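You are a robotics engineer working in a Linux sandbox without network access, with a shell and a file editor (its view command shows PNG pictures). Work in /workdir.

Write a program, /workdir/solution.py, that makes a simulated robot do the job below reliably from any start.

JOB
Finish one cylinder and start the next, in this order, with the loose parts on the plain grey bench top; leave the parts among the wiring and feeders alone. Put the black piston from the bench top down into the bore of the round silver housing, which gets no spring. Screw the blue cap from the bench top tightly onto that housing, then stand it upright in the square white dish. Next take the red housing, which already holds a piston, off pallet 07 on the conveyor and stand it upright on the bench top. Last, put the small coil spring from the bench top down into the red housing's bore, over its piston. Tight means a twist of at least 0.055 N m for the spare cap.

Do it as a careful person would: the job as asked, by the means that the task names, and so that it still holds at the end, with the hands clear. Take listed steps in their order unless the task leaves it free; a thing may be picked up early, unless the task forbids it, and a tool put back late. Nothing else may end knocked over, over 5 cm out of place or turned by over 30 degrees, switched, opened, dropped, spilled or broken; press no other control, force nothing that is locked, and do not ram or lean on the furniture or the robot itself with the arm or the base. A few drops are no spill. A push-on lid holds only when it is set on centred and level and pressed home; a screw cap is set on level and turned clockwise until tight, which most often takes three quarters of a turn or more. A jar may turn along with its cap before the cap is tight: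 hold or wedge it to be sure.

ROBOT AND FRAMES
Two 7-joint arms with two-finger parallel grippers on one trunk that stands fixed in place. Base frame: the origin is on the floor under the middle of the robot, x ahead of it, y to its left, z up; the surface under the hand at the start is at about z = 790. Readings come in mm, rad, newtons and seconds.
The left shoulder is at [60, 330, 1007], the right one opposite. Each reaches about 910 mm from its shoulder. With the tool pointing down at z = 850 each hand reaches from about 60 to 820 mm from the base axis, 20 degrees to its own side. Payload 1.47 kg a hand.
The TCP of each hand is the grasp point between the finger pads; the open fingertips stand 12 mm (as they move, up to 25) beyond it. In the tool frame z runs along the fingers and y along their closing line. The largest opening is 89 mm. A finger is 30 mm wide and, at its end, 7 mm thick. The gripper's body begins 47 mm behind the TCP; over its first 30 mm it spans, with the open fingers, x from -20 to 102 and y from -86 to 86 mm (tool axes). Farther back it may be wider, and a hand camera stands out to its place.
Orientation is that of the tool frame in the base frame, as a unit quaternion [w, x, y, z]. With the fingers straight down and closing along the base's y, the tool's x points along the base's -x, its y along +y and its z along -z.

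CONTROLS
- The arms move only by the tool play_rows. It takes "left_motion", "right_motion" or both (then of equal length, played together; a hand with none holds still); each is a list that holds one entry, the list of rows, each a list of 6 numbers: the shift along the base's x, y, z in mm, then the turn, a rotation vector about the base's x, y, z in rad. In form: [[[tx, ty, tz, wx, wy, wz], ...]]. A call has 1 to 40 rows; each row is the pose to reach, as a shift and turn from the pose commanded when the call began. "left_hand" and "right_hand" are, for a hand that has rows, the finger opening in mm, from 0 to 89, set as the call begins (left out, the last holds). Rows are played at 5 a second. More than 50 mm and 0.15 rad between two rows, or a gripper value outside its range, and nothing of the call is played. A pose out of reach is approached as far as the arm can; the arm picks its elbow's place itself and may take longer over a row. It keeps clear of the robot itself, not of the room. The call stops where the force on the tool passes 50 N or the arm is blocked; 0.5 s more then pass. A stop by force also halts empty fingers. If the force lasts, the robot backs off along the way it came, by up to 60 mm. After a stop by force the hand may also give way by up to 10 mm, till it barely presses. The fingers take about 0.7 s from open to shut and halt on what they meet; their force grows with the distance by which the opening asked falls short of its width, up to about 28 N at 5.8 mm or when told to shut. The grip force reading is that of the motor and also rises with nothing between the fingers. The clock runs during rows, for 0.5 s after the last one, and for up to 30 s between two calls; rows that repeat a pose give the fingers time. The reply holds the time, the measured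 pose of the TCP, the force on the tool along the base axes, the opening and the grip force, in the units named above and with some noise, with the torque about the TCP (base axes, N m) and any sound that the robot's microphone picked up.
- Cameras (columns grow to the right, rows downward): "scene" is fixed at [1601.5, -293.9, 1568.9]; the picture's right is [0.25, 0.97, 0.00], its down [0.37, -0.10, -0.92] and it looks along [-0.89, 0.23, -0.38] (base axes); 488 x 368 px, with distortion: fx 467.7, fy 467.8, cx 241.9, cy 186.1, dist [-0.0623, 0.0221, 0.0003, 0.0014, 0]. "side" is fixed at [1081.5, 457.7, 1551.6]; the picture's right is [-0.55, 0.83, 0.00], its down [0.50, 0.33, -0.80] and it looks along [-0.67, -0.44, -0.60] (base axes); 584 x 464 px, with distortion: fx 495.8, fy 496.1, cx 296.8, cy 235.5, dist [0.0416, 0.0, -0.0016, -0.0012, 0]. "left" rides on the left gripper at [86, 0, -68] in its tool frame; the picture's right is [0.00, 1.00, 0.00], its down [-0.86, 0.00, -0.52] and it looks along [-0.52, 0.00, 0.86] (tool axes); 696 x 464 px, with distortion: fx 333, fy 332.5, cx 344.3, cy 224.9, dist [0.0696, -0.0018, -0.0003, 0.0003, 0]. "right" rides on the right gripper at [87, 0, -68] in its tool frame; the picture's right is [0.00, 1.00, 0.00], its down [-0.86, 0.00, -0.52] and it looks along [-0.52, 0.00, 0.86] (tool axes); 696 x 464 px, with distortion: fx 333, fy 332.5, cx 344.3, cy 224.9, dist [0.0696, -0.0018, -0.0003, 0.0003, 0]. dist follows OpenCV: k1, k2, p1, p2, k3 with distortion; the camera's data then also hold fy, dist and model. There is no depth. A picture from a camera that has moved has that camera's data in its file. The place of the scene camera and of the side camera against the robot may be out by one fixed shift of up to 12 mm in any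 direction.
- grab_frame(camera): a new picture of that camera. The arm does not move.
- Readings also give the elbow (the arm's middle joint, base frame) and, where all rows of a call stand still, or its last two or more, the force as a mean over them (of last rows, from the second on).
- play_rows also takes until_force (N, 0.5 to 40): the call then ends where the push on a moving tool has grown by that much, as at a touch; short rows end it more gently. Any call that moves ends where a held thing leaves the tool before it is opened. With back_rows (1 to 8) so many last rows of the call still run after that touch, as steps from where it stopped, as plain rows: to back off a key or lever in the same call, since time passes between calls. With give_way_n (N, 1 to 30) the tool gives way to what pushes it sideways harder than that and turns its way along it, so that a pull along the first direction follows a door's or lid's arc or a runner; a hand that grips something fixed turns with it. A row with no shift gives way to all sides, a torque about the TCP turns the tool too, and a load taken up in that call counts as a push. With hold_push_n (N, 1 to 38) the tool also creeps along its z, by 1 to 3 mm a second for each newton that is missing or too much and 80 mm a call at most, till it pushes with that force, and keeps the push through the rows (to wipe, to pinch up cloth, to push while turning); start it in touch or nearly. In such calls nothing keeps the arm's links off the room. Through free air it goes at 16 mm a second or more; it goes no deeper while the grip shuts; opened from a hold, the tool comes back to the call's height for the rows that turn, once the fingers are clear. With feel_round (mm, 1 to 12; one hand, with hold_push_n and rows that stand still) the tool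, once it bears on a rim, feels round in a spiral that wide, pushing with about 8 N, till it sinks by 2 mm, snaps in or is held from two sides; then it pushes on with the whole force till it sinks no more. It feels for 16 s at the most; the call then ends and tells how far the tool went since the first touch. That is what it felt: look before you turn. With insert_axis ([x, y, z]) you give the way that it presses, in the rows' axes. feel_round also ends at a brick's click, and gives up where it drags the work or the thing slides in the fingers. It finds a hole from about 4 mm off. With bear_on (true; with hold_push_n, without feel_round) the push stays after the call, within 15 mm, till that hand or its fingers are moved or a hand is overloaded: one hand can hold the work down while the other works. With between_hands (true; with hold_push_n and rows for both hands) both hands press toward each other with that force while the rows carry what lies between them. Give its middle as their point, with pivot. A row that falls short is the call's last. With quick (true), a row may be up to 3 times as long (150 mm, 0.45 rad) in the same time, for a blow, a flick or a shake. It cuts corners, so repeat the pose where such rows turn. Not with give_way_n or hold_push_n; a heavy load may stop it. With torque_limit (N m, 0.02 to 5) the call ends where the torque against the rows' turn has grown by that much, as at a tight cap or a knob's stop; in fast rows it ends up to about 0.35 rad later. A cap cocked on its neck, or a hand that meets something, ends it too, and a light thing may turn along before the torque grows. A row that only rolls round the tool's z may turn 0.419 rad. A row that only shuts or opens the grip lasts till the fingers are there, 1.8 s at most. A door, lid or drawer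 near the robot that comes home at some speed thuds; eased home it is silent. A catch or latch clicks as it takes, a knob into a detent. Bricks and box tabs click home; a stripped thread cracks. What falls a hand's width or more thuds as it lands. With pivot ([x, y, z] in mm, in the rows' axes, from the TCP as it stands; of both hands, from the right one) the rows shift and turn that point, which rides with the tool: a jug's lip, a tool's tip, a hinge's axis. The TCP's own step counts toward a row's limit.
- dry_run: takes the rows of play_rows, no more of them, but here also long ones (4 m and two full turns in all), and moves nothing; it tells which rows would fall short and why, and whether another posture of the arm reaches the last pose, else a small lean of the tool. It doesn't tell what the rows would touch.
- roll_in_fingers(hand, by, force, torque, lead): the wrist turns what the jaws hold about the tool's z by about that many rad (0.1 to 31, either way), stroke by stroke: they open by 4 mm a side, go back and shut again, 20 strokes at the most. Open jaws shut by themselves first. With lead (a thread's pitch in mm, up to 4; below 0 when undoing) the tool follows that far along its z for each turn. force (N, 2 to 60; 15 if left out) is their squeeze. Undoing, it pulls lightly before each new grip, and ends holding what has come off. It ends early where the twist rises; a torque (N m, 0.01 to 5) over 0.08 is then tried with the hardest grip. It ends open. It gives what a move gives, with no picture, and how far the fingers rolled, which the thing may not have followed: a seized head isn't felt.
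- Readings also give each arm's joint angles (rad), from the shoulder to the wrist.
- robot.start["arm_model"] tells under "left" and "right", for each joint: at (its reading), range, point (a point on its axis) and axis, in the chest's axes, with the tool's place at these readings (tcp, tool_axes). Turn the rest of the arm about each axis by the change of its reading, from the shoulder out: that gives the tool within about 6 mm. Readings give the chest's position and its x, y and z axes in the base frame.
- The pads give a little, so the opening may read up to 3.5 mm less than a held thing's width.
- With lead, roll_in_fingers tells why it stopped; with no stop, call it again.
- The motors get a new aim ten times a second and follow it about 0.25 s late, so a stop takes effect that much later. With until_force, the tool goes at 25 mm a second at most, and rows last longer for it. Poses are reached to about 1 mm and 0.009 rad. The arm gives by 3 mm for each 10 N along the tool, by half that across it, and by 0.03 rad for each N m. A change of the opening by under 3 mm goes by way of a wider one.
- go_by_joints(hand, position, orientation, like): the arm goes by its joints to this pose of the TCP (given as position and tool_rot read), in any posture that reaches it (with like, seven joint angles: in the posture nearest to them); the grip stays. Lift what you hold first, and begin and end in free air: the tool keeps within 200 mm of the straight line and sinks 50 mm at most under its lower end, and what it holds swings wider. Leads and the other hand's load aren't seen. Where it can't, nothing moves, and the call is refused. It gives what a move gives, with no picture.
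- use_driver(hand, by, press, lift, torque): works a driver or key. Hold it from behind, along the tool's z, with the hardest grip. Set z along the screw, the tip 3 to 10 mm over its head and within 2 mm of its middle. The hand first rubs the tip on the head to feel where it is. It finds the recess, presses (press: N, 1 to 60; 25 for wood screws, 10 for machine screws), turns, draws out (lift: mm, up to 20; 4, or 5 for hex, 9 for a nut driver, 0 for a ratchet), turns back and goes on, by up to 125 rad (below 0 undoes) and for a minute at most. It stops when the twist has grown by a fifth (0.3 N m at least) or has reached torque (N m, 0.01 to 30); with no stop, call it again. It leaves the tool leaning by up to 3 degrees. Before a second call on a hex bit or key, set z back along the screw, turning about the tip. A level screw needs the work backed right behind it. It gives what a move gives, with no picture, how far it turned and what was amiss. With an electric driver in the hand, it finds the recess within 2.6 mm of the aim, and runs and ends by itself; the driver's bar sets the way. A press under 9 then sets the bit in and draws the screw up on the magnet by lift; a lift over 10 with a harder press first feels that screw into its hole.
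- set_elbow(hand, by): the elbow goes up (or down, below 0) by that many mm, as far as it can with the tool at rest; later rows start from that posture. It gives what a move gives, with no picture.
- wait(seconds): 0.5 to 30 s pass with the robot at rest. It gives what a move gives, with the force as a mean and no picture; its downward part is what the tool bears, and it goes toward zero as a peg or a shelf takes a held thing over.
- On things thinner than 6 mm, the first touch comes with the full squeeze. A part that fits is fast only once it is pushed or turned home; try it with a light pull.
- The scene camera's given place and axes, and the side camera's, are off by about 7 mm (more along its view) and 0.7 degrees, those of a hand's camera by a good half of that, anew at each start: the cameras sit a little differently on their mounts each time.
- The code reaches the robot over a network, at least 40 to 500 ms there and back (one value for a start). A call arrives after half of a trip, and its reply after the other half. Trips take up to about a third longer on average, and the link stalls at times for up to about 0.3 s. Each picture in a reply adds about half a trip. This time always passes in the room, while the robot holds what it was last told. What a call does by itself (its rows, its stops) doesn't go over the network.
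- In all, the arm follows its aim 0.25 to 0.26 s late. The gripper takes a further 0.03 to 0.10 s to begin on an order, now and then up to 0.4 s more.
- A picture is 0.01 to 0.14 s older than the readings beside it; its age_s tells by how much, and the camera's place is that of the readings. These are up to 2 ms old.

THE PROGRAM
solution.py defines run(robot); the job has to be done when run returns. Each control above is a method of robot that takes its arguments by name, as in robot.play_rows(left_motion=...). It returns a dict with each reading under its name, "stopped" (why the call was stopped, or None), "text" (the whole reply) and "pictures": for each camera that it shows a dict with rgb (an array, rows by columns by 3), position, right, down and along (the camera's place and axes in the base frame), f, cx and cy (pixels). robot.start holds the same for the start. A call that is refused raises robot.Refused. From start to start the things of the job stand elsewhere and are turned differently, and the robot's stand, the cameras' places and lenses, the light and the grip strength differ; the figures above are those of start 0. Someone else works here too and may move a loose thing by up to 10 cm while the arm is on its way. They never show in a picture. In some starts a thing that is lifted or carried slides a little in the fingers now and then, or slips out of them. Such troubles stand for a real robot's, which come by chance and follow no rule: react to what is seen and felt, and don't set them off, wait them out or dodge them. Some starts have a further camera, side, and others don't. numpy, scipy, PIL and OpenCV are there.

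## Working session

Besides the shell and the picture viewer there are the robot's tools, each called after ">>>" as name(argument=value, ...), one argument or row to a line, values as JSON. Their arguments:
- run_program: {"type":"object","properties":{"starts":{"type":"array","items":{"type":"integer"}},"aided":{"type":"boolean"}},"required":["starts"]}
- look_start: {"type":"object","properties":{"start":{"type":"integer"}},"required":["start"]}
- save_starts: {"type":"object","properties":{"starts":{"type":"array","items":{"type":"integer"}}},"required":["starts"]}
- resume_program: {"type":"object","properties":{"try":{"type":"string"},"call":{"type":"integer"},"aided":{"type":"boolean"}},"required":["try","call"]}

Start 0 reads:
t: 0.0
left_position: [329.5, 211.6, 1196.6]
left_tool_rot: [0.0, 0.0, 1.0, 0.0]
left_contact_force: [0.1, -0.9, -0.2]
left_wrist_torque: [0.01, -0.01, -0.01]
left_grip_width: 88.7
left_finger_force: 0.1
left_joint angles: [0.927, -0.548, -0.305, 1.84, -0.162, 1.826, -2.52]
left_elbow: [7.3, 429.4, 1281.7]
right_position: [312.5, -70.6, 1270.3]
right_tool_rot: [0.0, 0.0, 1.0, 0.0]
right_contact_force: [0.6, 0.2, 0.7]
right_wrist_torque: [0.0, 0.04, 0.0]
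right_grip_width: 88.7
right_finger_force: 0.1
right_joint angles: [0.654, -0.157, 0.119, 1.3, 0.021, 1.998, -2.361]
right_elbow: [60.7, -322.2, 1305.5]
chest position: [0.1, -0.1, 1007.1]
chest axes: [[1.0, -0.0002, 0.0], [0.0002, 1.0, 0.0], [0.0, 0.0, 1.0]]
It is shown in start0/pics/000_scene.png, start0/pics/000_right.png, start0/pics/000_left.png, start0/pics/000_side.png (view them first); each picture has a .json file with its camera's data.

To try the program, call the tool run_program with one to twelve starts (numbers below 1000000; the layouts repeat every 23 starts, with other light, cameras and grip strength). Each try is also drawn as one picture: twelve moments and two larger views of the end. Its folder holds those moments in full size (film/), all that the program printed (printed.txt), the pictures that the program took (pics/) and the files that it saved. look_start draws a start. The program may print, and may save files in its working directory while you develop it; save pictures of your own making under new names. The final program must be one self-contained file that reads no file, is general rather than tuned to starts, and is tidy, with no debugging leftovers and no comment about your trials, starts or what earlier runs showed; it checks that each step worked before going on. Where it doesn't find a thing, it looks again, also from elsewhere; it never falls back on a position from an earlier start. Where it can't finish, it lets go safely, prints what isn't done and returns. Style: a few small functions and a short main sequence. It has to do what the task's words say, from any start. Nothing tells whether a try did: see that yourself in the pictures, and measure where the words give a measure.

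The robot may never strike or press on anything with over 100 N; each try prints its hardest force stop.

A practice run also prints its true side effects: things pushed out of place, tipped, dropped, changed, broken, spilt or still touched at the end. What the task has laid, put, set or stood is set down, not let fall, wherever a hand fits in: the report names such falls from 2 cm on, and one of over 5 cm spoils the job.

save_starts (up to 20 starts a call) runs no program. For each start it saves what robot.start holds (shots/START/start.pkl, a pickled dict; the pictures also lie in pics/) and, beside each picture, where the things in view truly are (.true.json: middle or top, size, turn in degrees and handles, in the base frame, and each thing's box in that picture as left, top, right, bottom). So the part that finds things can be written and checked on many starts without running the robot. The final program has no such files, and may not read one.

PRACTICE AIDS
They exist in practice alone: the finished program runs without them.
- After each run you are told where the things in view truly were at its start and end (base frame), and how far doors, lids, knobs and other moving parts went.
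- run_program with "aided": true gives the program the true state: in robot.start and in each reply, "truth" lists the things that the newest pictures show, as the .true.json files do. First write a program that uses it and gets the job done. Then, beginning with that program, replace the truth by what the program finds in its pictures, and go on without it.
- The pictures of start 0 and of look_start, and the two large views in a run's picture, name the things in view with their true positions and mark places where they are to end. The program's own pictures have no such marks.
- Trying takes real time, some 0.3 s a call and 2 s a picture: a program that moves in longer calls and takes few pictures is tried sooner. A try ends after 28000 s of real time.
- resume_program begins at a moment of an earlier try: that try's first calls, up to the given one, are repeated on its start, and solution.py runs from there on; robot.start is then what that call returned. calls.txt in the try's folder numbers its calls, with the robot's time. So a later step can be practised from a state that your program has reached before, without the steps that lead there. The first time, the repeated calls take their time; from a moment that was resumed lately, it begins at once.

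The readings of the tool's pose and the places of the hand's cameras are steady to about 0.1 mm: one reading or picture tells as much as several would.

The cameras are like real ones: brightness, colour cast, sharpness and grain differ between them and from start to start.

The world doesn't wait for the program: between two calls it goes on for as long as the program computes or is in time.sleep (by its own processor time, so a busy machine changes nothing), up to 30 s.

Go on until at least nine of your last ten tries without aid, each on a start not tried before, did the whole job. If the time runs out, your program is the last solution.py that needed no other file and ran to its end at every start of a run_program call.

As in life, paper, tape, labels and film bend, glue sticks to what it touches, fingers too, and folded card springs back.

```bash
cd /workdir; ls -laR . | head -50; cat start0/pics/*.json | head -150; nproc; free -g
```

```text
.:
total 16
drwxr-xr-x  4 agent agent 4096 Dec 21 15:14 .
drwxr-xr-x 22 root  root  4096 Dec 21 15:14 ..
drwxr-xr-x  2 agent agent 4096 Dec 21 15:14 pics
drwxr-xr-x  3 agent agent 4096 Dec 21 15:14 start0

./pics:
total 8
drwxr-xr-x 2 agent agent 4096 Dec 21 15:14 .
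drwxr-xr-x 4 agent agent 4096 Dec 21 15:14 ..

./start0:
total 12
drwxr-xr-x 3 agent agent 4096 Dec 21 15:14 .
drwxr-xr-x 4 agent agent 4096 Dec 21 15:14 ..
drwxr-xr-x 2 agent agent 4096 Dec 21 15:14 pics

./start0/pics:
total 1424
drwxr-xr-x 2 agent agent   4096 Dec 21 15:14 .
drwxr-xr-x 3 agent agent   4096 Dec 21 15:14 ..
-rw-r--r-- 1 agent agent    272 Jan  1  1970 000_left.json
-rw-r--r-- 1 agent agent 413146 Jan  1  1970 000_left.png
-rw-r--r-- 1 agent agent    270 Jan  1  1970 000_right.json
-rw-r--r-- 1 agent agent 417521 Jan  1  1970 000_right.png
-rw-r--r-- 1 agent agent    275 Jan  1  1970 000_scene.json
-rw-r--r-- 1 agent agent 229134 Jan  1  1970 000_scene.png
-rw-r--r-- 1 agent agent    270 Jan  1  1970 000_side.json
-rw-r--r-- 1 agent agent 371146 Jan  1  1970 000_side.png
{"position": [242.5, 211.6, 1263.9], "right": [0.0005, 1.0, 0.0009], "down": [0.8554, -0.0009, 0.5179], "along": [0.5179, 0.0004, -0.8554], "f": 333.0, "cx": 344.3, "cy": 224.9, "fy": 332.5, "dist": [0.0696, -0.0018, -0.0003, 0.0003, 0], "model": "radial", "age_s": 0.071}{"position": [226.4, -70.3, 1337.8], "right": [0.0005, 1.0, 0.0007], "down": [0.8554, -0.0008, 0.518], "along": [0.518, 0.0005, -0.8554], "f": 333.0, "cx": 344.3, "cy": 224.9, "fy": 332.5, "dist": [0.0696, -0.0018, -0.0003, 0.0003, 0], "model": "radial", "age_s": 0.073}{"position": [1601.5, -293.9, 1568.9], "right": [0.2517, 0.9678, 0.0], "down": [0.3686, -0.0959, -0.9246], "along": [-0.8949, 0.2328, -0.3808], "f": 467.7, "cx": 241.9, "cy": 186.1, "fy": 467.8, "dist": [-0.0623, 0.0221, 0.0003, 0.0014, 0], "model": "radial", "age_s": 0.082}{"position": [1081.5, 457.7, 1551.6], "right": [-0.5517, 0.834, 0.0], "down": [0.5033, 0.333, -0.7974], "along": [-0.665, -0.4399, -0.6035], "f": 495.8, "cx": 296.8, "cy": 235.5, "fy":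 496.1, "dist": [0.0416, 0.0, -0.0016, -0.0012, 0], "model": "radial", "age_s": 0.079}2
               total        used        free      shared  buff/cache   available
Mem:               3           0           3           0           0           3
Swap:              0           0           0
```

View /workdir/start0/pics/000_scene.png

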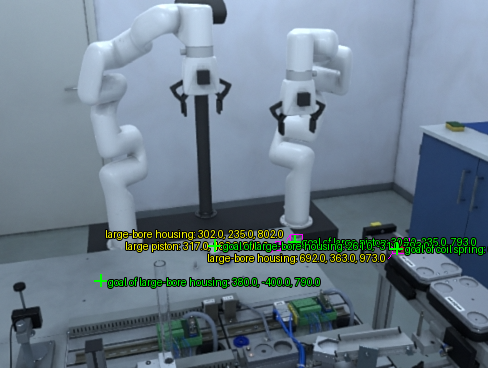

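View /workdir/start0/pics/000_right.png

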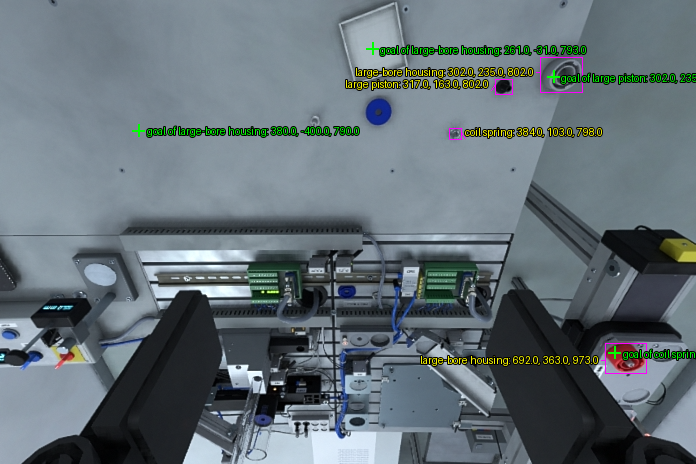

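View /workdir/start0/pics/000_left.png

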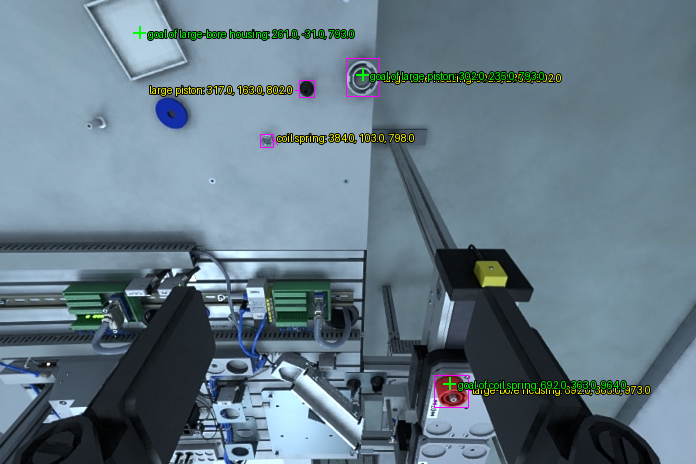

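View /workdir/start0/pics/000_side.png

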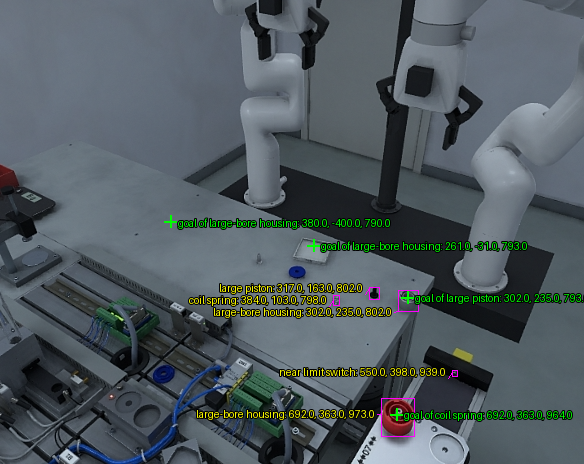

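>>> save_starts(
  starts=[0,1,2,3,4,5,6,7,8,9,10,11],
)

```text
shots/0: start.pkl, pics/000_scene.true.json, pics/000_right.true.json, pics/000_left.true.json, pics/000_side.true.json
shots/1: start.pkl, pics/000_scene.true.json, pics/000_right.true.json, pics/000_left.true.json, pics/000_side.true.json
shots/2: start.pkl, pics/000_scene.true.json, pics/000_right.true.json, pics/000_left.true.json, pics/000_side.true.json
shots/3: start.pkl, pics/000_scene.true.json, pics/000_right.true.json, pics/000_left.true.json, pics/000_side.true.json
shots/4: start.pkl, pics/000_scene.true.json, pics/000_right.true.json, pics/000_left.true.json, pics/000_side.true.json
shots/5: start.pkl, pics/000_scene.true.json, pics/000_right.true.json, pics/000_left.true.json, pics/000_side.true.json
shots/6: start.pkl, pics/000_scene.true.json, pics/000_right.true.json, pics/000_left.true.json, pics/000_side.true.json
shots/7: start.pkl, pics/000_scene.true.json, pics/000_right.true.json, pics/000_left.true.json, pics/000_side.true.json
shots/8: start.pkl, pics/000_scene.true.json, pics/000_right.true.json, pics/000_left.true.json, pics/000_side.true.json
shots/9: start.pkl, pics/000_scene.true.json, pics/000_right.true.json, pics/000_left.true.json, pics/000_side.true.json
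shots/10: start.pkl, pics/000_scene.true.json, pics/000_right.true.json, pics/000_left.true.json, pics/000_side.true.json
shots/11: start.pkl, pics/000_scene.true.json, pics/000_right.true.json, pics/000_left.true.json, pics/000_side.true.json
```

```bash
cd /workdir; ls shots/0 shots/0/pics; cat shots/0/pics/000_left.true.json; echo; cat shots/0/pics/000_side.true.json; echo;  python3 -c "
import pickle
d=pickle.load(open('shots/0/start.pkl','rb'))
for k,v in d.items():
    if k=='pictures':
        for c,p in v.items(): print(c,{a:(b if a!='rgb' else b.shape) for a,b in p.items()})
    else: print(k,repr(v))
"; python3 --version; pip list 2>/dev/null
```

```text
shots/0:
pics
start.pkl

shots/0/pics:
000_left.json
000_left.png
000_left.true.json
000_right.json
000_right.png
000_right.true.json
000_scene.json
000_scene.png
000_scene.true.json
000_side.json
000_side.png
000_side.true.json
{"time_s": 0.0, "things": [{"name": "large piston", "centre": [317.0, 163.0, 802.0], "size": [20.0, 19.0, 24.0], "yaw": 114.0, "tilt": 0, "foot_top_z": [790.0, 814.0], "box": [299, 80, 314, 97]}, {"name": "housing silver", "top": [302.0, 235.0, 793.0], "size": [21.0, 21.0], "yaw": 154.0}, {"name": "large-bore housing", "centre": [302.0, 235.0, 802.0], "size": [40.0, 40.0, 25.0], "yaw": 76.0, "tilt": 0, "foot_top_z": [790.0, 815.0], "box": [346, 58, 379, 96]}, {"name": "weighing dish", "top": [261.0, -31.0, 793.0], "size": [72.0, 72.0], "yaw": 107.0}, {"name": "large-bore housing", "centre": [692.0, 363.0, 973.0], "size": [40.0, 40.0, 25.0], "yaw": -100.0, "tilt": 0, "foot_top_z": [961.0, 986.0], "box": [434, 375, 468, 407]}, {"name": "assembly bench top", "top": [380.0, -400.0, 790.0], "size": [1280.0, 380.0], "yaw": -90.0}, {"name": "coil spring", "centre": [384.0, 103.0, 798.0], "size":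 [14.0, 14.0, 17.0], "yaw": 62.0, "tilt": 0, "foot_top_z": [790.0, 807.0], "box": [260, 134, 273, 147]}, {"name": "housing red", "top": [692.0, 363.0, 964.0], "size": [21.0, 21.0], "yaw": -90.0}, {"name": "near limit switch", "centre": [550.0, 398.0, 939.0], "moves": "slides", "axis": [-1.0, 0.0, 0.0], "now": -0.0, "shut_open": [0.0, 4.0]}]}
{"time_s": 0.0, "things": [{"name": "large piston", "centre": [317.0, 163.0, 802.0], "size": [20.0, 19.0, 24.0], "yaw": 114.0, "tilt": 0, "foot_top_z": [790.0, 814.0], "box": [369, 287, 379, 299]}, {"name": "housing silver", "top": [302.0, 235.0, 793.0], "size": [21.0, 21.0], "yaw": 154.0}, {"name": "large-bore housing", "centre": [302.0, 235.0, 802.0], "size": [40.0, 40.0, 25.0], "yaw": 76.0, "tilt": 0, "foot_top_z": [790.0, 815.0], "box": [398, 290, 418, 311]}, {"name": "weighing dish", "top": [261.0, -31.0, 793.0], "size": [72.0, 72.0], "yaw": 107.0}, {"name": "large-bore housing", "centre": [692.0, 363.0, 973.0], "size": [40.0, 40.0, 25.0], "yaw": -100.0, "tilt": 0, "foot_top_z": [961.0, 986.0], "box": [381, 398, 414, 436]}, {"name": "assembly bench top", "top": [380.0, -400.0, 790.0], "size": [1280.0, 380.0], "yaw": -90.0}, {"name": "coil spring", "centre": [384.0, 103.0, 798.0], "size": [14.0, 14.0, 17.0], "yaw": 62.0, "tilt": 0, "foot_top_z": [790.0, 807.0], "box": [333, 295, 339, 305]}, {"name": "housing red", "top": [692.0, 363.0, 964.0], "size": [21.0, 21.0], "yaw": -90.0}, {"name": "near limit switch", "centre": [550.0, 398.0, 939.0], "moves": "slides", "axis": [-1.0, 0.0, 0.0], "now": -0.0, "shut_open": [0.0, 4.0], "box": [452, 370, 457, 376]}]}
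stopped None
text 't: 0.0\nleft_position: [329.5, 211.6, 1196.6]\nleft_tool_rot: [0.0, 0.0, 1.0, 0.0]\nleft_contact_force: [0.1, -0.9, -0.2]\nleft_wrist_torque: [0.01, -0.01, -0.01]\nleft_grip_width: 88.7\nleft_finger_force: 0.1\nleft_joint angles: [0.927, -0.548, -0.305, 1.84, -0.162, 1.826, -2.52]\nleft_elbow: [7.3, 429.4, 1281.7]\nright_position: [312.5, -70.6, 1270.3]\nright_tool_rot: [0.0, 0.0, 1.0, 0.0]\nright_contact_force: [0.6, 0.2, 0.7]\nright_wrist_torque: [0.0, 0.04, 0.0]\nright_grip_width: 88.7\nright_finger_force: 0.1\nright_joint angles: [0.654, -0.157, 0.119, 1.3, 0.021, 1.998, -2.361]\nright_elbow: [60.7, -322.2, 1305.5]\nchest position: [0.1, -0.1, 1007.1]\nchest axes: [[1.0, -0.0002, 0.0], [0.0002, 1.0, 0.0], [0.0, 0.0, 1.0]]'
t 0.0
left_position [329.5, 211.6, 1196.6]
left_tool_rot [0.0, 0.0, 1.0, 0.0]
left_contact_force [0.1, -0.9, -0.2]
left_wrist_torque [0.01, -0.01, -0.01]
left_grip_width 88.7
left_finger_force 0.1
left_joint angles [0.927, -0.548, -0.305, 1.84, -0.162, 1.826, -2.52]
left_elbow [7.3, 429.4, 1281.7]
right_position [312.5, -70.6, 1270.3]
right_tool_rot [0.0, 0.0, 1.0, 0.0]
right_contact_force [0.6, 0.2, 0.7]
right_wrist_torque [0.0, 0.04, 0.0]
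right_grip_width 88.7
right_finger_force 0.1
right_joint angles [0.654, -0.157, 0.119, 1.3, 0.021, 1.998, -2.361]
right_elbow [60.7, -322.2, 1305.5]
chest position [0.1, -0.1, 1007.1]
chest axes [[1.0, -0.0002, 0.0], [0.0002, 1.0, 0.0], [0.0, 0.0, 1.0]]
scene {'position': array([1601.5, -293.9, 1568.9]), 'right': array([0.2517, 0.9678, 0.    ]), 'down': array([ 0.3686, -0.0959, -0.9246]), 'along': array([-0.8949,  0.2328, -0.3808]), 'f': 467.7, 'cx': 241.9, 'cy': 186.1, 'fy': 467.8, 'dist': array([-0.0623,  0.0221,  0.0003,  0.0014,  0.    ]), 'model': 'radial', 'age_s': 0.082, 'rgb': (368, 488, 3)}
right {'position': array([ 226.4,  -70.3, 1337.8]), 'right': array([5.e-04, 1.e+00, 7.e-04]), 'down': array([ 8.554e-01, -8.000e-04,  5.180e-01]), 'along': array([ 5.180e-01,  5.000e-04, -8.554e-01]), 'f': 333.0, 'cx': 344.3, 'cy': 224.9, 'fy': 332.5, 'dist': array([ 0.0696, -0.0018, -0.0003,  0.0003,  0.    ]), 'model': 'radial', 'age_s': 0.073, 'rgb': (464, 696, 3)}
left {'position': array([ 242.5,  211.6, 1263.9]), 'right': array([5.e-04, 1.e+00, 9.e-04]), 'down': array([ 0.8554, -0.0009,  0.5179]), 'along': array([ 5.179e-01,  4.000e-04, -8.554e-01]), 'f': 333.0, 'cx': 344.3, 'cy': 224.9, 'fy': 332.5, 'dist': array([ 0.0696, -0.0018, -0.0003,  0.0003,  0.    ]), 'model': 'radial', 'age_s': 0.071, 'rgb': (464, 696, 3)}
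side {'position': array([1081.5,  457.7, 1551.6]), 'right': array([-0.5517,  0.834 ,  0.    ]), 'down': array([ 0.5033,  0.333 , -0.7974]), 'along': array([-0.665 , -0.4399, -0.6035]), 'f': 495.8, 'cx': 296.8, 'cy': 235.5, 'fy': 496.1, 'dist': array([ 0.0416,  0.    , -0.0016, -0.0012,  0.    ]), 'model': 'radial', 'age_s': 0.079, 'rgb': (464, 584, 3)}
arm_model {'left': {'at': [0.92642, -0.54873, -0.30613, 1.84045, -0.16319, 1.82561, -2.52026], 'range': [[-3.05433, 3.05433], [-2.02458, 2.05949], [-3.05433, 3.05433], [-0.05236, 3.15905], [-3.05433, 3.05433], [-1.65806, 3.10669], [-3.05433, 3.05433]], 'point': [[60.0, 330.0, 0.0], [60.0, 330.0, 0.0], [-31.8, 452.2, 250.0], [6.5, 427.6, 276.1], [267.6, 256.0, 436.5], [267.6, 256.0, 436.5], [329.4, 211.8, 339.5]], 'axis': [[0.0, 0.0, -1.0], [0.7995, 0.6007, 0.0], [0.3133, -0.4171, -0.8532], [0.6078, 0.7783, -0.1572], [-0.7867, 0.5634, -0.2522], [0.5823, 0.813, 0.0], [0.0, 0.0, 1.0]], 'slides': [False, False, False, False, False, False, False], 'tcp': [329.4, 211.8, 189.7], 'tool_axes': [[-1.0, 0.0002, 0.0], [0.0002, 1.0, 0.0], [0.0, 0.0, -1.0]]}, 'right': {'at': [0.65467, -0.15743, 0.11781, 1.29992, 0.02025, 1.99788, -2.36195], 'range': [[-3.05433, 3.05433], [-2.02458, 2.05949], [-3.05433, 3.05433], [-0.05236, 3.15905], [-3.05433, 3.05433], [-1.65806, 3.10669], [-3.05433, 3.05433]], 'point': [[60.0, -330.0, 0.0], [60.0, -330.0, 0.0], [23.5, -358.0, 289.4], [60.6, -321.7, 297.6], [258.4, -124.1, 510.0], [258.4, -124.1, 510.0], [312.5, -70.6, 413.0]], 'axis': [[0.0, 0.0, 1.0], [-0.6089, 0.7933, 0.0], [-0.1244, -0.0955, 0.9876], [-0.6968, 0.717, -0.0184], [0.6474, 0.6398, 0.4143], [-0.7029, 0.7113, -0.0001], [0.0, -0.0001, -1.0]], 'slides': [False, False, False, False, False, False, False], 'tcp': [312.5, -70.7, 263.2], 'tool_axes':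 [[-1.0, 0.0002, 0.0], [0.0002, 1.0, -0.0001], [0.0, -0.0001, -1.0]]}}
Python 3.13.15
```

>>> save_starts(
  starts=[12,13,14,15,16,17,18,19,20,21,22],
)

```text
shots/12: start.pkl, pics/000_scene.true.json, pics/000_right.true.json, pics/000_left.true.json, pics/000_side.true.json
shots/13: start.pkl, pics/000_scene.true.json, pics/000_right.true.json, pics/000_left.true.json, pics/000_side.true.json
shots/14: start.pkl, pics/000_scene.true.json, pics/000_right.true.json, pics/000_left.true.json, pics/000_side.true.json
shots/15: start.pkl, pics/000_scene.true.json, pics/000_right.true.json, pics/000_left.true.json, pics/000_side.true.json
shots/16: start.pkl, pics/000_scene.true.json, pics/000_right.true.json, pics/000_left.true.json, pics/000_side.true.json
shots/17: start.pkl, pics/000_scene.true.json, pics/000_right.true.json, pics/000_left.true.json, pics/000_side.true.json
shots/18: start.pkl, pics/000_scene.true.json, pics/000_right.true.json, pics/000_left.true.json, pics/000_side.true.json
shots/19: start.pkl, pics/000_scene.true.json, pics/000_right.true.json, pics/000_left.true.json, pics/000_side.true.json
shots/20: start.pkl, pics/000_scene.true.json, pics/000_right.true.json, pics/000_left.true.json, pics/000_side.true.json
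shots/21: start.pkl, pics/000_scene.true.json, pics/000_right.true.json, pics/000_left.true.json, pics/000_side.true.json
shots/22: start.pkl, pics/000_scene.true.json, pics/000_right.true.json, pics/000_left.true.json, pics/000_side.true.json
```

```bash
cd /workdir; cat > summ.py <<'E'
import json,glob,pickle,sys
for s in range(23):
    try: d=pickle.load(open(f'shots/{s}/start.pkl','rb'))
    except: continue
    th={}
    for f in glob.glob(f'shots/{s}/pics/*.true.json'):
        for t in json.load(open(f))['things']:
            p=t.get('centre') or t.get('top')
            th[(t['name'],tuple(p))]=t
    print('==',s,d['left_position'],d['right_position'],d['left_tool_rot'],d['chest position'],list(d['pictures']))
    for (n,p),t in sorted(th.items()):
        print('   ',n,p,t.get('size'),t.get('yaw'),t.get('tilt'))
E
python3 summ.py
```

```text
== 0 [329.5, 211.6, 1196.6] [312.5, -70.6, 1270.3] [0.0, 0.0, 1.0, 0.0] [0.1, -0.1, 1007.1] ['scene', 'right', 'left', 'side']
    assembly bench top (380.0, -400.0, 790.0) [1280.0, 380.0] -90.0 None
    coil spring (384.0, 103.0, 798.0) [14.0, 14.0, 17.0] 62.0 0
    housing red (692.0, 363.0, 964.0) [21.0, 21.0] -90.0 None
    housing silver (302.0, 235.0, 793.0) [21.0, 21.0] 154.0 None
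    large piston (317.0, 163.0, 802.0) [20.0, 19.0, 24.0] 114.0 0
    large-bore housing (302.0, 235.0, 802.0) [40.0, 40.0, 25.0] 76.0 0
    large-bore housing (692.0, 363.0, 973.0) [40.0, 40.0, 25.0] -100.0 0
    near limit switch (550.0, 398.0, 939.0) None None None
    weighing dish (261.0, -31.0, 793.0) [72.0, 72.0] 107.0 None
== 1 [302.4, 249.2, 1222.7] [317.1, -44.9, 1154.0] [0.0, 0.0, 1.0, 0.0] [-0.0, -0.1, 1007.1] ['scene', 'right', 'left', 'side']
    assembly bench top (480.0, -350.0, 790.0) [1280.0, 380.0] -90.0 None
    coil spring (556.0, 269.0, 798.0) [14.0, 14.0, 17.0] -44.0 0
    housing red (792.0, 413.0, 964.0) [21.0, 21.0] -90.0 None
    housing silver (585.0, 139.0, 793.0) [21.0, 21.0] -46.0 None
    large piston (462.0, 229.0, 802.0) [20.0, 19.0, 24.0] 8.0 0
    large-bore housing (585.0, 139.0, 802.0) [40.0, 40.0, 25.0] -124.0 0
    large-bore housing (792.0, 413.0, 973.0) [40.0, 40.0, 25.0] -100.0 0
    small piston (465.0, -70.0, 802.0) [16.0, 16.0, 24.0] -90.0 0
    spare cap (450.0, 30.0, 794.0) [40.0, 40.0, 8.0] -90.0 0
    weighing dish (606.0, -42.0, 793.0) [72.0, 72.0] -167.0 None
== 2 [360.8, 151.9, 1198.3] [371.4, -124.2, 1190.0] [0.0, 0.0, 1.0, 0.0] [0.0, -0.1, 1006.8] ['scene', 'right', 'left', 'side']
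    assembly bench top (430.0, -400.0, 790.0) [1280.0, 380.0] -90.0 None
    coil spring (447.0, -34.0, 798.0) [14.0, 14.0, 17.0] -142.0 0
    housing red (742.0, 363.0, 964.0) [21.0, 21.0] -90.0 None
    housing silver (517.0, 85.0, 793.0) [21.0, 21.0] -172.0 None
    large piston (306.0, 52.0, 802.0) [20.0, 19.0, 24.0] -51.0 0
    large-bore housing (517.0, 85.0, 802.0) [40.0, 40.0, 25.0] 110.0 0
    large-bore housing (742.0, 363.0, 973.0) [40.0, 40.0, 25.0] -100.0 0
    near limit switch (600.0, 398.0, 939.0) None None None
    small piston (460.0, -197.0, 802.0) [16.0, 16.0, 24.0] -90.0 0
    spare cap (400.0, -20.0, 794.0) [40.0, 40.0, 8.0] -90.0 0
    weighing dish (365.0, -178.0, 793.0) [72.0, 72.0] 30.0 None
    weighing dish (365.0, -178.0, 795.0) [80.0, 80.0, 10.0] 30.0 0
== 3 [365.4, 140.5, 1180.0] [350.9, -173.7, 1178.1] [0.0, 0.0, 1.0, 0.0] [0.0, 0.1, 1006.9] ['scene', 'right', 'left', 'side']
    assembly bench top (480.0, -400.0, 790.0) [1280.0, 380.0] -90.0 None
    coil spring (337.0, -57.0, 798.0) [14.0, 14.0, 17.0] -123.0 0
    housing red (792.0, 363.0, 964.0) [21.0, 21.0] -90.0 None
    housing silver (611.0, -22.0, 793.0) [21.0, 21.0] 31.0 None
    large piston (429.0, 152.0, 802.0) [20.0, 19.0, 24.0] 16.0 0
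    large-bore housing (611.0, -22.0, 802.0) [40.0, 40.0, 25.0] -47.0 0
    large-bore housing (792.0, 363.0, 973.0) [40.0, 40.0, 25.0] -100.0 0
    small piston (510.0, -241.0, 802.0) [16.0, 16.0, 24.0] -90.0 0
    spare cap (450.0, -20.0, 794.0) [40.0, 40.0, 8.0] -90.0 0
    weighing dish (465.0, -343.0, 793.0) [72.0, 72.0] -77.0 None
    weighing dish (465.0, -343.0, 795.0) [80.0, 80.0, 10.0] -77.0 0
== 4 [327.5, 214.6, 1278.1] [386.4, -63.6, 1196.7] [0.0, 0.0, 1.0, 0.0] [-0.0, 0.0, 1006.9] ['scene', 'right', 'left', 'side']
    assembly bench top (380.0, -350.0, 790.0) [1280.0, 380.0] -90.0 None
    coil spring (396.0, 77.0, 798.0) [14.0, 14.0, 17.0] -93.0 0
    housing red (692.0, 413.0, 964.0) [21.0, 21.0] -90.0 None
    housing silver (309.0, 120.0, 793.0) [21.0, 21.0] -72.0 None
    large piston (238.0, 186.0, 802.0) [20.0, 19.0, 24.0] 43.0 0
    large-bore housing (309.0, 120.0, 802.0) [40.0, 40.0, 25.0] -150.0 0
    large-bore housing (692.0, 413.0, 973.0) [40.0, 40.0, 25.0] -100.0 0
    small piston (345.0, -70.0, 802.0) [16.0, 16.0, 24.0] -90.0 0
    spare cap (350.0, 30.0, 794.0) [40.0, 40.0, 8.0] -90.0 0
    weighing dish (228.0, -92.0, 793.0) [72.0, 72.0] -31.0 None
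    weighing dish (228.0, -92.0, 795.0) [80.0, 80.0, 10.0] -31.0 0
== 5 [303.6, 103.0, 1264.1] [368.9, -131.2, 1211.0] [0.0, 0.0, 1.0, 0.0] [-0.2, 0.1, 1007.0] ['scene', 'right', 'left', 'side']
    assembly bench top (480.0, -400.0, 790.0) [1280.0, 380.0] -90.0 None
    coil spring (450.0, -169.0, 798.0) [14.0, 14.0, 17.0] -111.0 0
    housing red (792.0, 363.0, 964.0) [21.0, 21.0] -90.0 None
    housing silver (365.0, 1.0, 793.0) [21.0, 21.0] -94.0 None
    large piston (508.0, -149.0, 802.0) [20.0, 19.0, 24.0] -99.0 0
    large-bore housing (365.0, 1.0, 802.0) [40.0, 40.0, 25.0] -172.0 0
    large-bore housing (792.0, 363.0, 973.0) [40.0, 40.0, 25.0] -100.0 0
    spare cap (450.0, -20.0, 794.0) [40.0, 40.0, 8.0] -90.0 0
    weighing dish (581.0, -25.0, 793.0) [72.0, 72.0] 60.0 None
== 6 [351.3, 172.7, 1188.6] [375.3, -111.9, 1230.1] [0.0, 0.0, 1.0, 0.0] [0.0, -0.0, 1007.0] ['scene', 'right', 'left', 'side']
    assembly bench top (430.0, -400.0, 790.0) [1280.0, 380.0] -90.0 None
    coil spring (572.0, 117.0, 798.0) [14.0, 14.0, 17.0] -125.0 0
    housing red (742.0, 363.0, 964.0) [21.0, 21.0] -90.0 None
    housing silver (478.0, 199.0, 793.0) [21.0, 21.0] 11.0 None
    large piston (397.0, -269.0, 802.0) [20.0, 19.0, 24.0] 46.0 0
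    large-bore housing (478.0, 199.0, 802.0) [40.0, 40.0, 25.0] -68.0 0
    large-bore housing (742.0, 363.0, 973.0) [40.0, 40.0, 25.0] -100.0 0
    near limit switch (600.0, 398.0, 939.0) None None None
    spare cap (400.0, -20.0, 794.0) [40.0, 40.0, 8.0] -90.0 0
    weighing dish (448.0, -142.0, 793.0) [72.0, 72.0] -84.0 None
    weighing dish (448.0, -142.0, 795.0) [80.0, 80.0, 10.0] -84.0 0
== 7 [346.1, 183.0, 1227.5] [311.0, -76.6, 1258.9] [0.0, 0.0, 1.0, 0.0] [-0.1, 0.0, 1006.9] ['scene', 'right', 'left', 'side']
    assembly bench top (430.0, -350.0, 790.0) [1280.0, 380.0] -90.0 None
    coil spring (441.0, 118.0, 798.0) [14.0, 14.0, 17.0] 81.0 0
    housing red (742.0, 413.0, 964.0) [21.0, 21.0] -90.0 None
    housing silver (532.0, 188.0, 793.0) [21.0, 21.0] -16.0 None
    large piston (361.0, -119.0, 802.0) [20.0, 19.0, 24.0] -20.0 0
    large-bore housing (532.0, 188.0, 802.0) [40.0, 40.0, 25.0] -94.0 0
    large-bore housing (742.0, 413.0, 973.0) [40.0, 40.0, 25.0] -100.0 0
    weighing dish (540.0, -240.0, 793.0) [72.0, 72.0] -104.0 None
== 8 [385.6, 67.9, 1176.9] [313.9, -234.3, 1265.4] [0.0, 0.0, 1.0, 0.0] [-0.0, 0.0, 1007.0] ['scene', 'right', 'left', 'side']
    assembly bench top (430.0, -450.0, 790.0) [1280.0, 380.0] -90.0 None
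    coil spring (302.0, -131.0, 798.0) [14.0, 14.0, 17.0] 94.0 0
    housing red (742.0, 313.0, 964.0) [21.0, 21.0] -90.0 None
    housing silver (297.0, -184.0, 793.0) [21.0, 21.0] 68.0 None
    large piston (249.0, 62.0, 802.0) [20.0, 19.0, 24.0] -63.0 0
    large-bore housing (297.0, -184.0, 802.0) [40.0, 40.0, 25.0] -10.0 0
    large-bore housing (742.0, 313.0, 973.0) [40.0, 40.0, 25.0] -100.0 0
    spare cap (400.0, -70.0, 794.0) [40.0, 40.0, 8.0] -90.0 0
    weighing dish (564.0, -354.0, 793.0) [72.0, 72.0] -103.0 None
== 9 [329.5, 211.4, 1269.1] [307.4, -90.7, 1243.7] [0.0, 0.0, 1.0, 0.0] [-0.0, 0.1, 1007.1] ['scene', 'right', 'left', 'side']
    assembly bench top (480.0, -350.0, 790.0) [1280.0, 380.0] -90.0 None
    coil spring (603.0, 24.0, 798.0) [14.0, 14.0, 17.0] 8.0 0
    housing red (792.0, 413.0, 964.0) [21.0, 21.0] -90.0 None
    housing silver (551.0, 74.0, 793.0) [21.0, 21.0] -90.0 None
    large piston (330.0, -188.0, 802.0) [20.0, 19.0, 24.0] 145.0 0
    large-bore housing (551.0, 74.0, 802.0) [40.0, 40.0, 25.0] -168.0 0
    large-bore housing (792.0, 413.0, 973.0) [40.0, 40.0, 25.0] -100.0 0
    weighing dish (358.0, -93.0, 793.0) [72.0, 72.0] -105.0 None
== 10 [320.0, 225.7, 1267.3] [376.2, -108.8, 1178.6] [0.0, 0.0, 1.0, 0.0] [0.1, 0.1, 1007.0] ['scene', 'right', 'left', 'side']
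    assembly bench top (430.0, -400.0, 790.0) [1280.0, 380.0] -90.0 None
    coil spring (454.0, 188.0, 798.0) [14.0, 14.0, 17.0] -41.0 0
    housing red (742.0, 363.0, 964.0) [21.0, 21.0] -90.0 None
    housing silver (448.0, 42.0, 793.0) [21.0, 21.0] -169.0 None
    large piston (384.0, 154.0, 802.0) [20.0, 19.0, 24.0] 65.0 0
    large-bore housing (448.0, 42.0, 802.0) [40.0, 40.0, 25.0] 113.0 0
    large-bore housing (742.0, 363.0, 973.0) [40.0, 40.0, 25.0] -100.0 0
    small piston (460.0, -37.0, 802.0) [16.0, 16.0, 24.0] -90.0 0
    spare cap (400.0, -20.0, 794.0) [40.0, 40.0, 8.0] -90.0 0
    weighing dish (566.0, 81.0, 793.0) [72.0, 72.0] 11.0 None
== 11 [337.1, 199.2, 1182.5] [383.2, -81.2, 1203.2] [0.0, 0.0, 1.0, 0.0] [-0.1, 0.1, 1006.9] ['scene', 'right', 'left', 'side']
    assembly bench top (430.0, -350.0, 790.0) [1280.0, 380.0] -90.0 None
    coil spring (274.0, -20.0, 798.0) [14.0, 14.0, 17.0] 60.0 0
    housing red (742.0, 413.0, 964.0) [21.0, 21.0] -90.0 None
    housing silver (572.0, -51.0, 793.0) [21.0, 21.0] 155.0 None
    large piston (248.0, 246.0, 802.0) [20.0, 19.0, 24.0] 140.0 0
    large-bore housing (572.0, -51.0, 802.0) [40.0, 40.0, 25.0] 77.0 0
    large-bore housing (742.0, 413.0, 973.0) [40.0, 40.0, 25.0] -100.0 0
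    small piston (408.0, -70.0, 802.0) [16.0, 16.0, 24.0] -90.0 0
    spare cap (400.0, 30.0, 794.0) [40.0, 40.0, 8.0] -90.0 0
    weighing dish (480.0, 212.0, 793.0) [72.0, 72.0] -65.0 None
    weighing dish (480.0, 212.0, 795.0) [80.0, 80.0, 10.0] -65.0 0
== 12 [340.0, 194.2, 1258.4] [317.8, -41.1, 1253.4] [0.0, 0.0, 1.0, 0.0] [0.0, -0.1, 1007.1] ['scene', 'right', 'left', 'side']
    assembly bench top (380.0, -400.0, 790.0) [1280.0, 380.0] -90.0 None
    coil spring (264.0, 26.0, 798.0) [14.0, 14.0, 17.0] -83.0 0
    housing red (692.0, 363.0, 964.0) [21.0, 21.0] -90.0 None
    housing silver (373.0, 167.0, 793.0) [21.0, 21.0] 84.0 None
    large piston (263.0, 165.0, 802.0) [20.0, 19.0, 24.0] 44.0 0
    large-bore housing (373.0, 167.0, 802.0) [40.0, 40.0, 25.0] 6.0 0
    large-bore housing (692.0, 363.0, 973.0) [40.0, 40.0, 25.0] -100.0 0
    near limit switch (550.0, 398.0, 939.0) None None None
    weighing dish (341.0, -146.0, 793.0) [72.0, 72.0] 159.0 None
== 13 [306.1, 243.7, 1277.2] [313.4, -66.5, 1239.2] [0.0, 0.0, 1.0, 0.0] [-0.2, 0.0, 1007.0] ['scene', 'right', 'left', 'side']
    assembly bench top (430.0, -350.0, 790.0) [1280.0, 380.0] -90.0 None
    coil spring (291.0, 9.0, 798.0) [14.0, 14.0, 17.0] -90.0 0
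    housing red (742.0, 413.0, 964.0) [21.0, 21.0] -90.0 None
    housing silver (261.0, 186.0, 793.0) [21.0, 21.0] -5.0 None
    large piston (256.0, -63.0, 802.0) [20.0, 19.0, 24.0] 168.0 0
    large-bore housing (261.0, 186.0, 802.0) [40.0, 40.0, 25.0] -83.0 0
    large-bore housing (742.0, 413.0, 973.0) [40.0, 40.0, 25.0] -100.0 0
    weighing dish (472.0, 125.0, 793.0) [72.0, 72.0] 77.0 None
== 14 [355.8, 163.4, 1197.6] [356.4, -162.2, 1259.2] [0.0, 0.0, 1.0, 0.0] [0.0, -0.1, 1007.0] ['scene', 'right', 'left', 'side']
    assembly bench top (430.0, -450.0, 790.0) [1280.0, 380.0] -90.0 None
    coil spring (473.0, 151.0, 798.0) [14.0, 14.0, 17.0] 137.0 0
    housing red (742.0, 313.0, 964.0) [21.0, 21.0] -90.0 None
    housing silver (383.0, 182.0, 793.0) [21.0, 21.0] 96.0 None
    large piston (447.0, -91.0, 802.0) [20.0, 19.0, 24.0] -69.0 0
    large-bore housing (383.0, 182.0, 802.0) [40.0, 40.0, 25.0] 18.0 0
    large-bore housing (742.0, 313.0, 973.0) [40.0, 40.0, 25.0] -100.0 0
    weighing dish (370.0, -300.0, 793.0) [72.0, 72.0] 111.0 None
== 15 [299.2, 114.2, 1274.5] [355.2, -164.6, 1245.8] [0.0, 0.0, 1.0, 0.0] [0.1, 0.1, 1007.0] ['scene', 'right', 'left', 'side']
    assembly bench top (430.0, -450.0, 790.0) [1280.0, 380.0] -90.0 None
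    coil spring (592.0, 39.0, 798.0) [14.0, 14.0, 17.0] 84.0 0
    housing red (742.0, 313.0, 964.0) [21.0, 21.0] -90.0 None
    housing silver (329.0, -72.0, 793.0) [21.0, 21.0] -161.0 None
    large piston (564.0, -21.0, 802.0) [20.0, 19.0, 24.0] -35.0 0
    large-bore housing (329.0, -72.0, 802.0) [40.0, 40.0, 25.0] 121.0 0
    large-bore housing (742.0, 313.0, 973.0) [40.0, 40.0, 25.0] -100.0 0
    weighing dish (472.0, -138.0, 793.0) [72.0, 72.0] 90.0 None
== 16 [342.2, 190.4, 1266.7] [381.8, -86.7, 1194.1] [0.0, 0.0, 1.0, 0.0] [0.1, -0.1, 1006.9] ['scene', 'right', 'left', 'side']
    assembly bench top (430.0, -350.0, 790.0) [1280.0, 380.0] -90.0 None
    coil spring (416.0, 188.0, 798.0) [14.0, 14.0, 17.0] 14.0 0
    housing red (742.0, 413.0, 964.0) [21.0, 21.0] -90.0 None
    housing silver (259.0, 90.0, 793.0) [21.0, 21.0] -76.0 None
    large piston (470.0, 3.0, 802.0) [20.0, 19.0, 24.0] -113.0 0
    large-bore housing (259.0, 90.0, 802.0) [40.0, 40.0, 25.0] -154.0 0
    large-bore housing (742.0, 413.0, 973.0) [40.0, 40.0, 25.0] -100.0 0
    small piston (460.0, -38.0, 802.0) [16.0, 16.0, 24.0] -90.0 0
    spare cap (400.0, 30.0, 794.0) [40.0, 40.0, 8.0] -90.0 0
    weighing dish (523.0, -165.0, 793.0) [72.0, 72.0] 81.0 None
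    weighing dish (523.0, -165.0, 795.0) [80.0, 80.0, 10.0] 81.0 0
== 17 [303.9, 247.1, 1221.8] [384.0, -76.1, 1176.2] [0.0, 0.0, 1.0, 0.0] [0.0, -0.1, 1007.0] ['scene', 'right', 'left', 'side']
    assembly bench top (430.0, -350.0, 790.0) [1280.0, 380.0] -90.0 None
    coil spring (615.0, 203.0, 798.0) [14.0, 14.0, 17.0] 153.0 0
    housing red (742.0, 413.0, 964.0) [21.0, 21.0] -90.0 None
    housing silver (489.0, 218.0, 793.0) [21.0, 21.0] 122.0 None
    large piston (346.0, 47.0, 802.0) [20.0, 19.0, 24.0] 142.0 0
    large-bore housing (489.0, 218.0, 802.0) [40.0, 40.0, 25.0] 44.0 0
    large-bore housing (742.0, 413.0, 973.0) [40.0, 40.0, 25.0] -100.0 0
    small piston (460.0, -102.0, 802.0) [16.0, 16.0, 24.0] -90.0 0
    spare cap (400.0, 30.0, 794.0) [40.0, 40.0, 8.0] -90.0 0
    weighing dish (385.0, -136.0, 793.0) [72.0, 72.0] -110.0 None
    weighing dish (385.0, -136.0, 795.0) [80.0, 80.0, 10.0] -110.0 0
== 18 [362.4, 148.4, 1175.3] [287.0, -142.4, 1283.3] [0.0, 0.0, 1.0, 0.0] [0.0, -0.1, 1006.9] ['scene', 'right', 'left', 'side']
    assembly bench top (480.0, -400.0, 790.0) [1280.0, 380.0] -90.0 None
    coil spring (522.0, 1.0, 798.0) [14.0, 14.0, 17.0] -118.0 0
    housing red (792.0, 363.0, 964.0) [21.0, 21.0] -90.0 None
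    housing silver (384.0, -199.0, 793.0) [21.0, 21.0] 127.0 None
    large piston (499.0, -48.0, 802.0) [20.0, 19.0, 24.0] 10.0 0
    large-bore housing (384.0, -199.0, 802.0) [40.0, 40.0, 25.0] 49.0 0
    large-bore housing (792.0, 363.0, 973.0) [40.0, 40.0, 25.0] -100.0 0
    spare cap (450.0, -20.0, 794.0) [40.0, 40.0, 8.0] -90.0 0
    weighing dish (595.0, 96.0, 793.0) [72.0, 72.0] 126.0 None
== 19 [309.7, 239.8, 1211.5] [308.0, -87.9, 1260.6] [0.0, 0.0, 1.0, 0.0] [0.2, -0.1, 1006.8] ['scene', 'right', 'left', 'side']
    assembly bench top (430.0, -400.0, 790.0) [1280.0, 380.0] -90.0 None
    coil spring (544.0, 114.0, 798.0) [14.0, 14.0, 17.0] 175.0 0
    housing red (742.0, 363.0, 964.0) [21.0, 21.0] -90.0 None
    housing silver (470.0, 234.0, 793.0) [21.0, 21.0] -93.0 None
    large piston (388.0, 176.0, 802.0) [20.0, 19.0, 24.0] 52.0 0
    large-bore housing (470.0, 234.0, 802.0) [40.0, 40.0, 25.0] -171.0 0
    large-bore housing (742.0, 363.0, 973.0) [40.0, 40.0, 25.0] -100.0 0
    weighing dish (548.0, 6.0, 793.0) [72.0, 72.0] -165.0 None
== 20 [334.4, 203.9, 1237.7] [364.4, -142.7, 1190.7] [0.0, 0.0, 1.0, 0.0] [0.1, 0.1, 1007.1] ['scene', 'right', 'left', 'side']
    assembly bench top (380.0, -400.0, 790.0) [1280.0, 380.0] -90.0 None
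    coil spring (395.0, 73.0, 798.0) [14.0, 14.0, 17.0] 167.0 0
    housing red (692.0, 363.0, 964.0) [21.0, 21.0] -90.0 None
    housing silver (215.0, 47.0, 793.0) [21.0, 21.0] 3.0 None
    large piston (227.0, 116.0, 802.0) [20.0, 19.0, 24.0] 53.0 0
    large-bore housing (215.0, 47.0, 802.0) [40.0, 40.0, 25.0] -75.0 0
    large-bore housing (692.0, 363.0, 973.0) [40.0, 40.0, 25.0] -100.0 0
    near limit switch (550.0, 398.0, 939.0) None None None
    small piston (410.0, -178.0, 802.0) [16.0, 16.0, 24.0] -90.0 0
    spare cap (350.0, -20.0, 794.0) [40.0, 40.0, 8.0] -90.0 0
    weighing dish (486.0, -207.0, 793.0) [72.0, 72.0] -152.0 None
    weighing dish (486.0, -207.0, 795.0) [80.0, 80.0, 10.0] -152.0 0
== 21 [384.2, 75.6, 1174.7] [344.7, -185.3, 1266.3] [0.0, 0.0, 1.0, 0.0] [0.2, 0.0, 1006.9] ['scene', 'right', 'left', 'side']
    assembly bench top (430.0, -450.0, 790.0) [1280.0, 380.0] -90.0 None
    coil spring (283.0, 76.0, 798.0) [14.0, 14.0, 17.0] 115.0 0
    housing red (742.0, 313.0, 964.0) [21.0, 21.0] -90.0 None
    housing silver (354.0, -158.0, 793.0) [21.0, 21.0] -173.0 None
    large piston (248.0, -120.0, 802.0) [20.0, 19.0, 24.0] -90.0 0
    large-bore housing (354.0, -158.0, 802.0) [40.0, 40.0, 25.0] 109.0 0
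    large-bore housing (742.0, 313.0, 973.0) [40.0, 40.0, 25.0] -100.0 0
    spare cap (400.0, -70.0, 794.0) [40.0, 40.0, 8.0] -90.0 0
    weighing dish (555.0, -221.0, 793.0) [72.0, 72.0] -150.0 None
== 22 [337.7, 198.1, 1184.0] [308.3, -87.9, 1281.1] [0.0, 0.0, 1.0, 0.0] [0.0, 0.1, 1007.0] ['scene', 'right', 'left', 'side']
    assembly bench top (480.0, -400.0, 790.0) [1280.0, 380.0] -90.0 None
    coil spring (529.0, 200.0, 798.0) [14.0, 14.0, 17.0] -160.0 0
    housing red (792.0, 363.0, 964.0) [21.0, 21.0] -90.0 None
    housing silver (366.0, -18.0, 793.0) [21.0, 21.0] 3.0 None
    large piston (437.0, 92.0, 802.0) [20.0, 19.0, 24.0] -115.0 0
    large-bore housing (366.0, -18.0, 802.0) [40.0, 40.0, 25.0] -75.0 0
    large-bore housing (792.0, 363.0, 973.0) [40.0, 40.0, 25.0] -100.0 0
    near limit switch (650.0, 398.0, 939.0) None None None
    weighing dish (517.0, 66.0, 793.0) [72.0, 72.0] 15.0 None
```

```bash
cd /workdir; cat > mont.py <<'E'
import sys,cv2,numpy as np
def mont(files,cols,out,scale=1.0):
    ims=[cv2.imread(f) for f in files]
    ims=[cv2.resize(i,None,fx=scale,fy=scale,interpolation=cv2.INTER_CUBIC if scale>1 else cv2.INTER_AREA) for i in ims]
    h=max(i.shape[0] for i in ims);w=max(i.shape[1] for i in ims)
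    rows=(len(ims)+cols-1)//cols
    M=np.zeros((rows*h,cols*w,3),np.uint8)
    for k,i in enumerate(ims):
        M[k//cols*h:k//cols*h+i.shape[0],k%cols*w:k%cols*w+i.shape[1]]=i
    cv2.imwrite(out,M)
if __name__=='__main__':
    mont(sys.argv[4:],int(sys.argv[2]),sys.argv[1],float(sys.argv[3]))
E
mkdir -p v; python3 mont.py v/a.png 2 1 shots/{1,2,3,4}/pics/000_left.png;  python3 mont.py v/b.png 1 2.5 shots/1/pics/000_side.png
```

```text
(no output)
```

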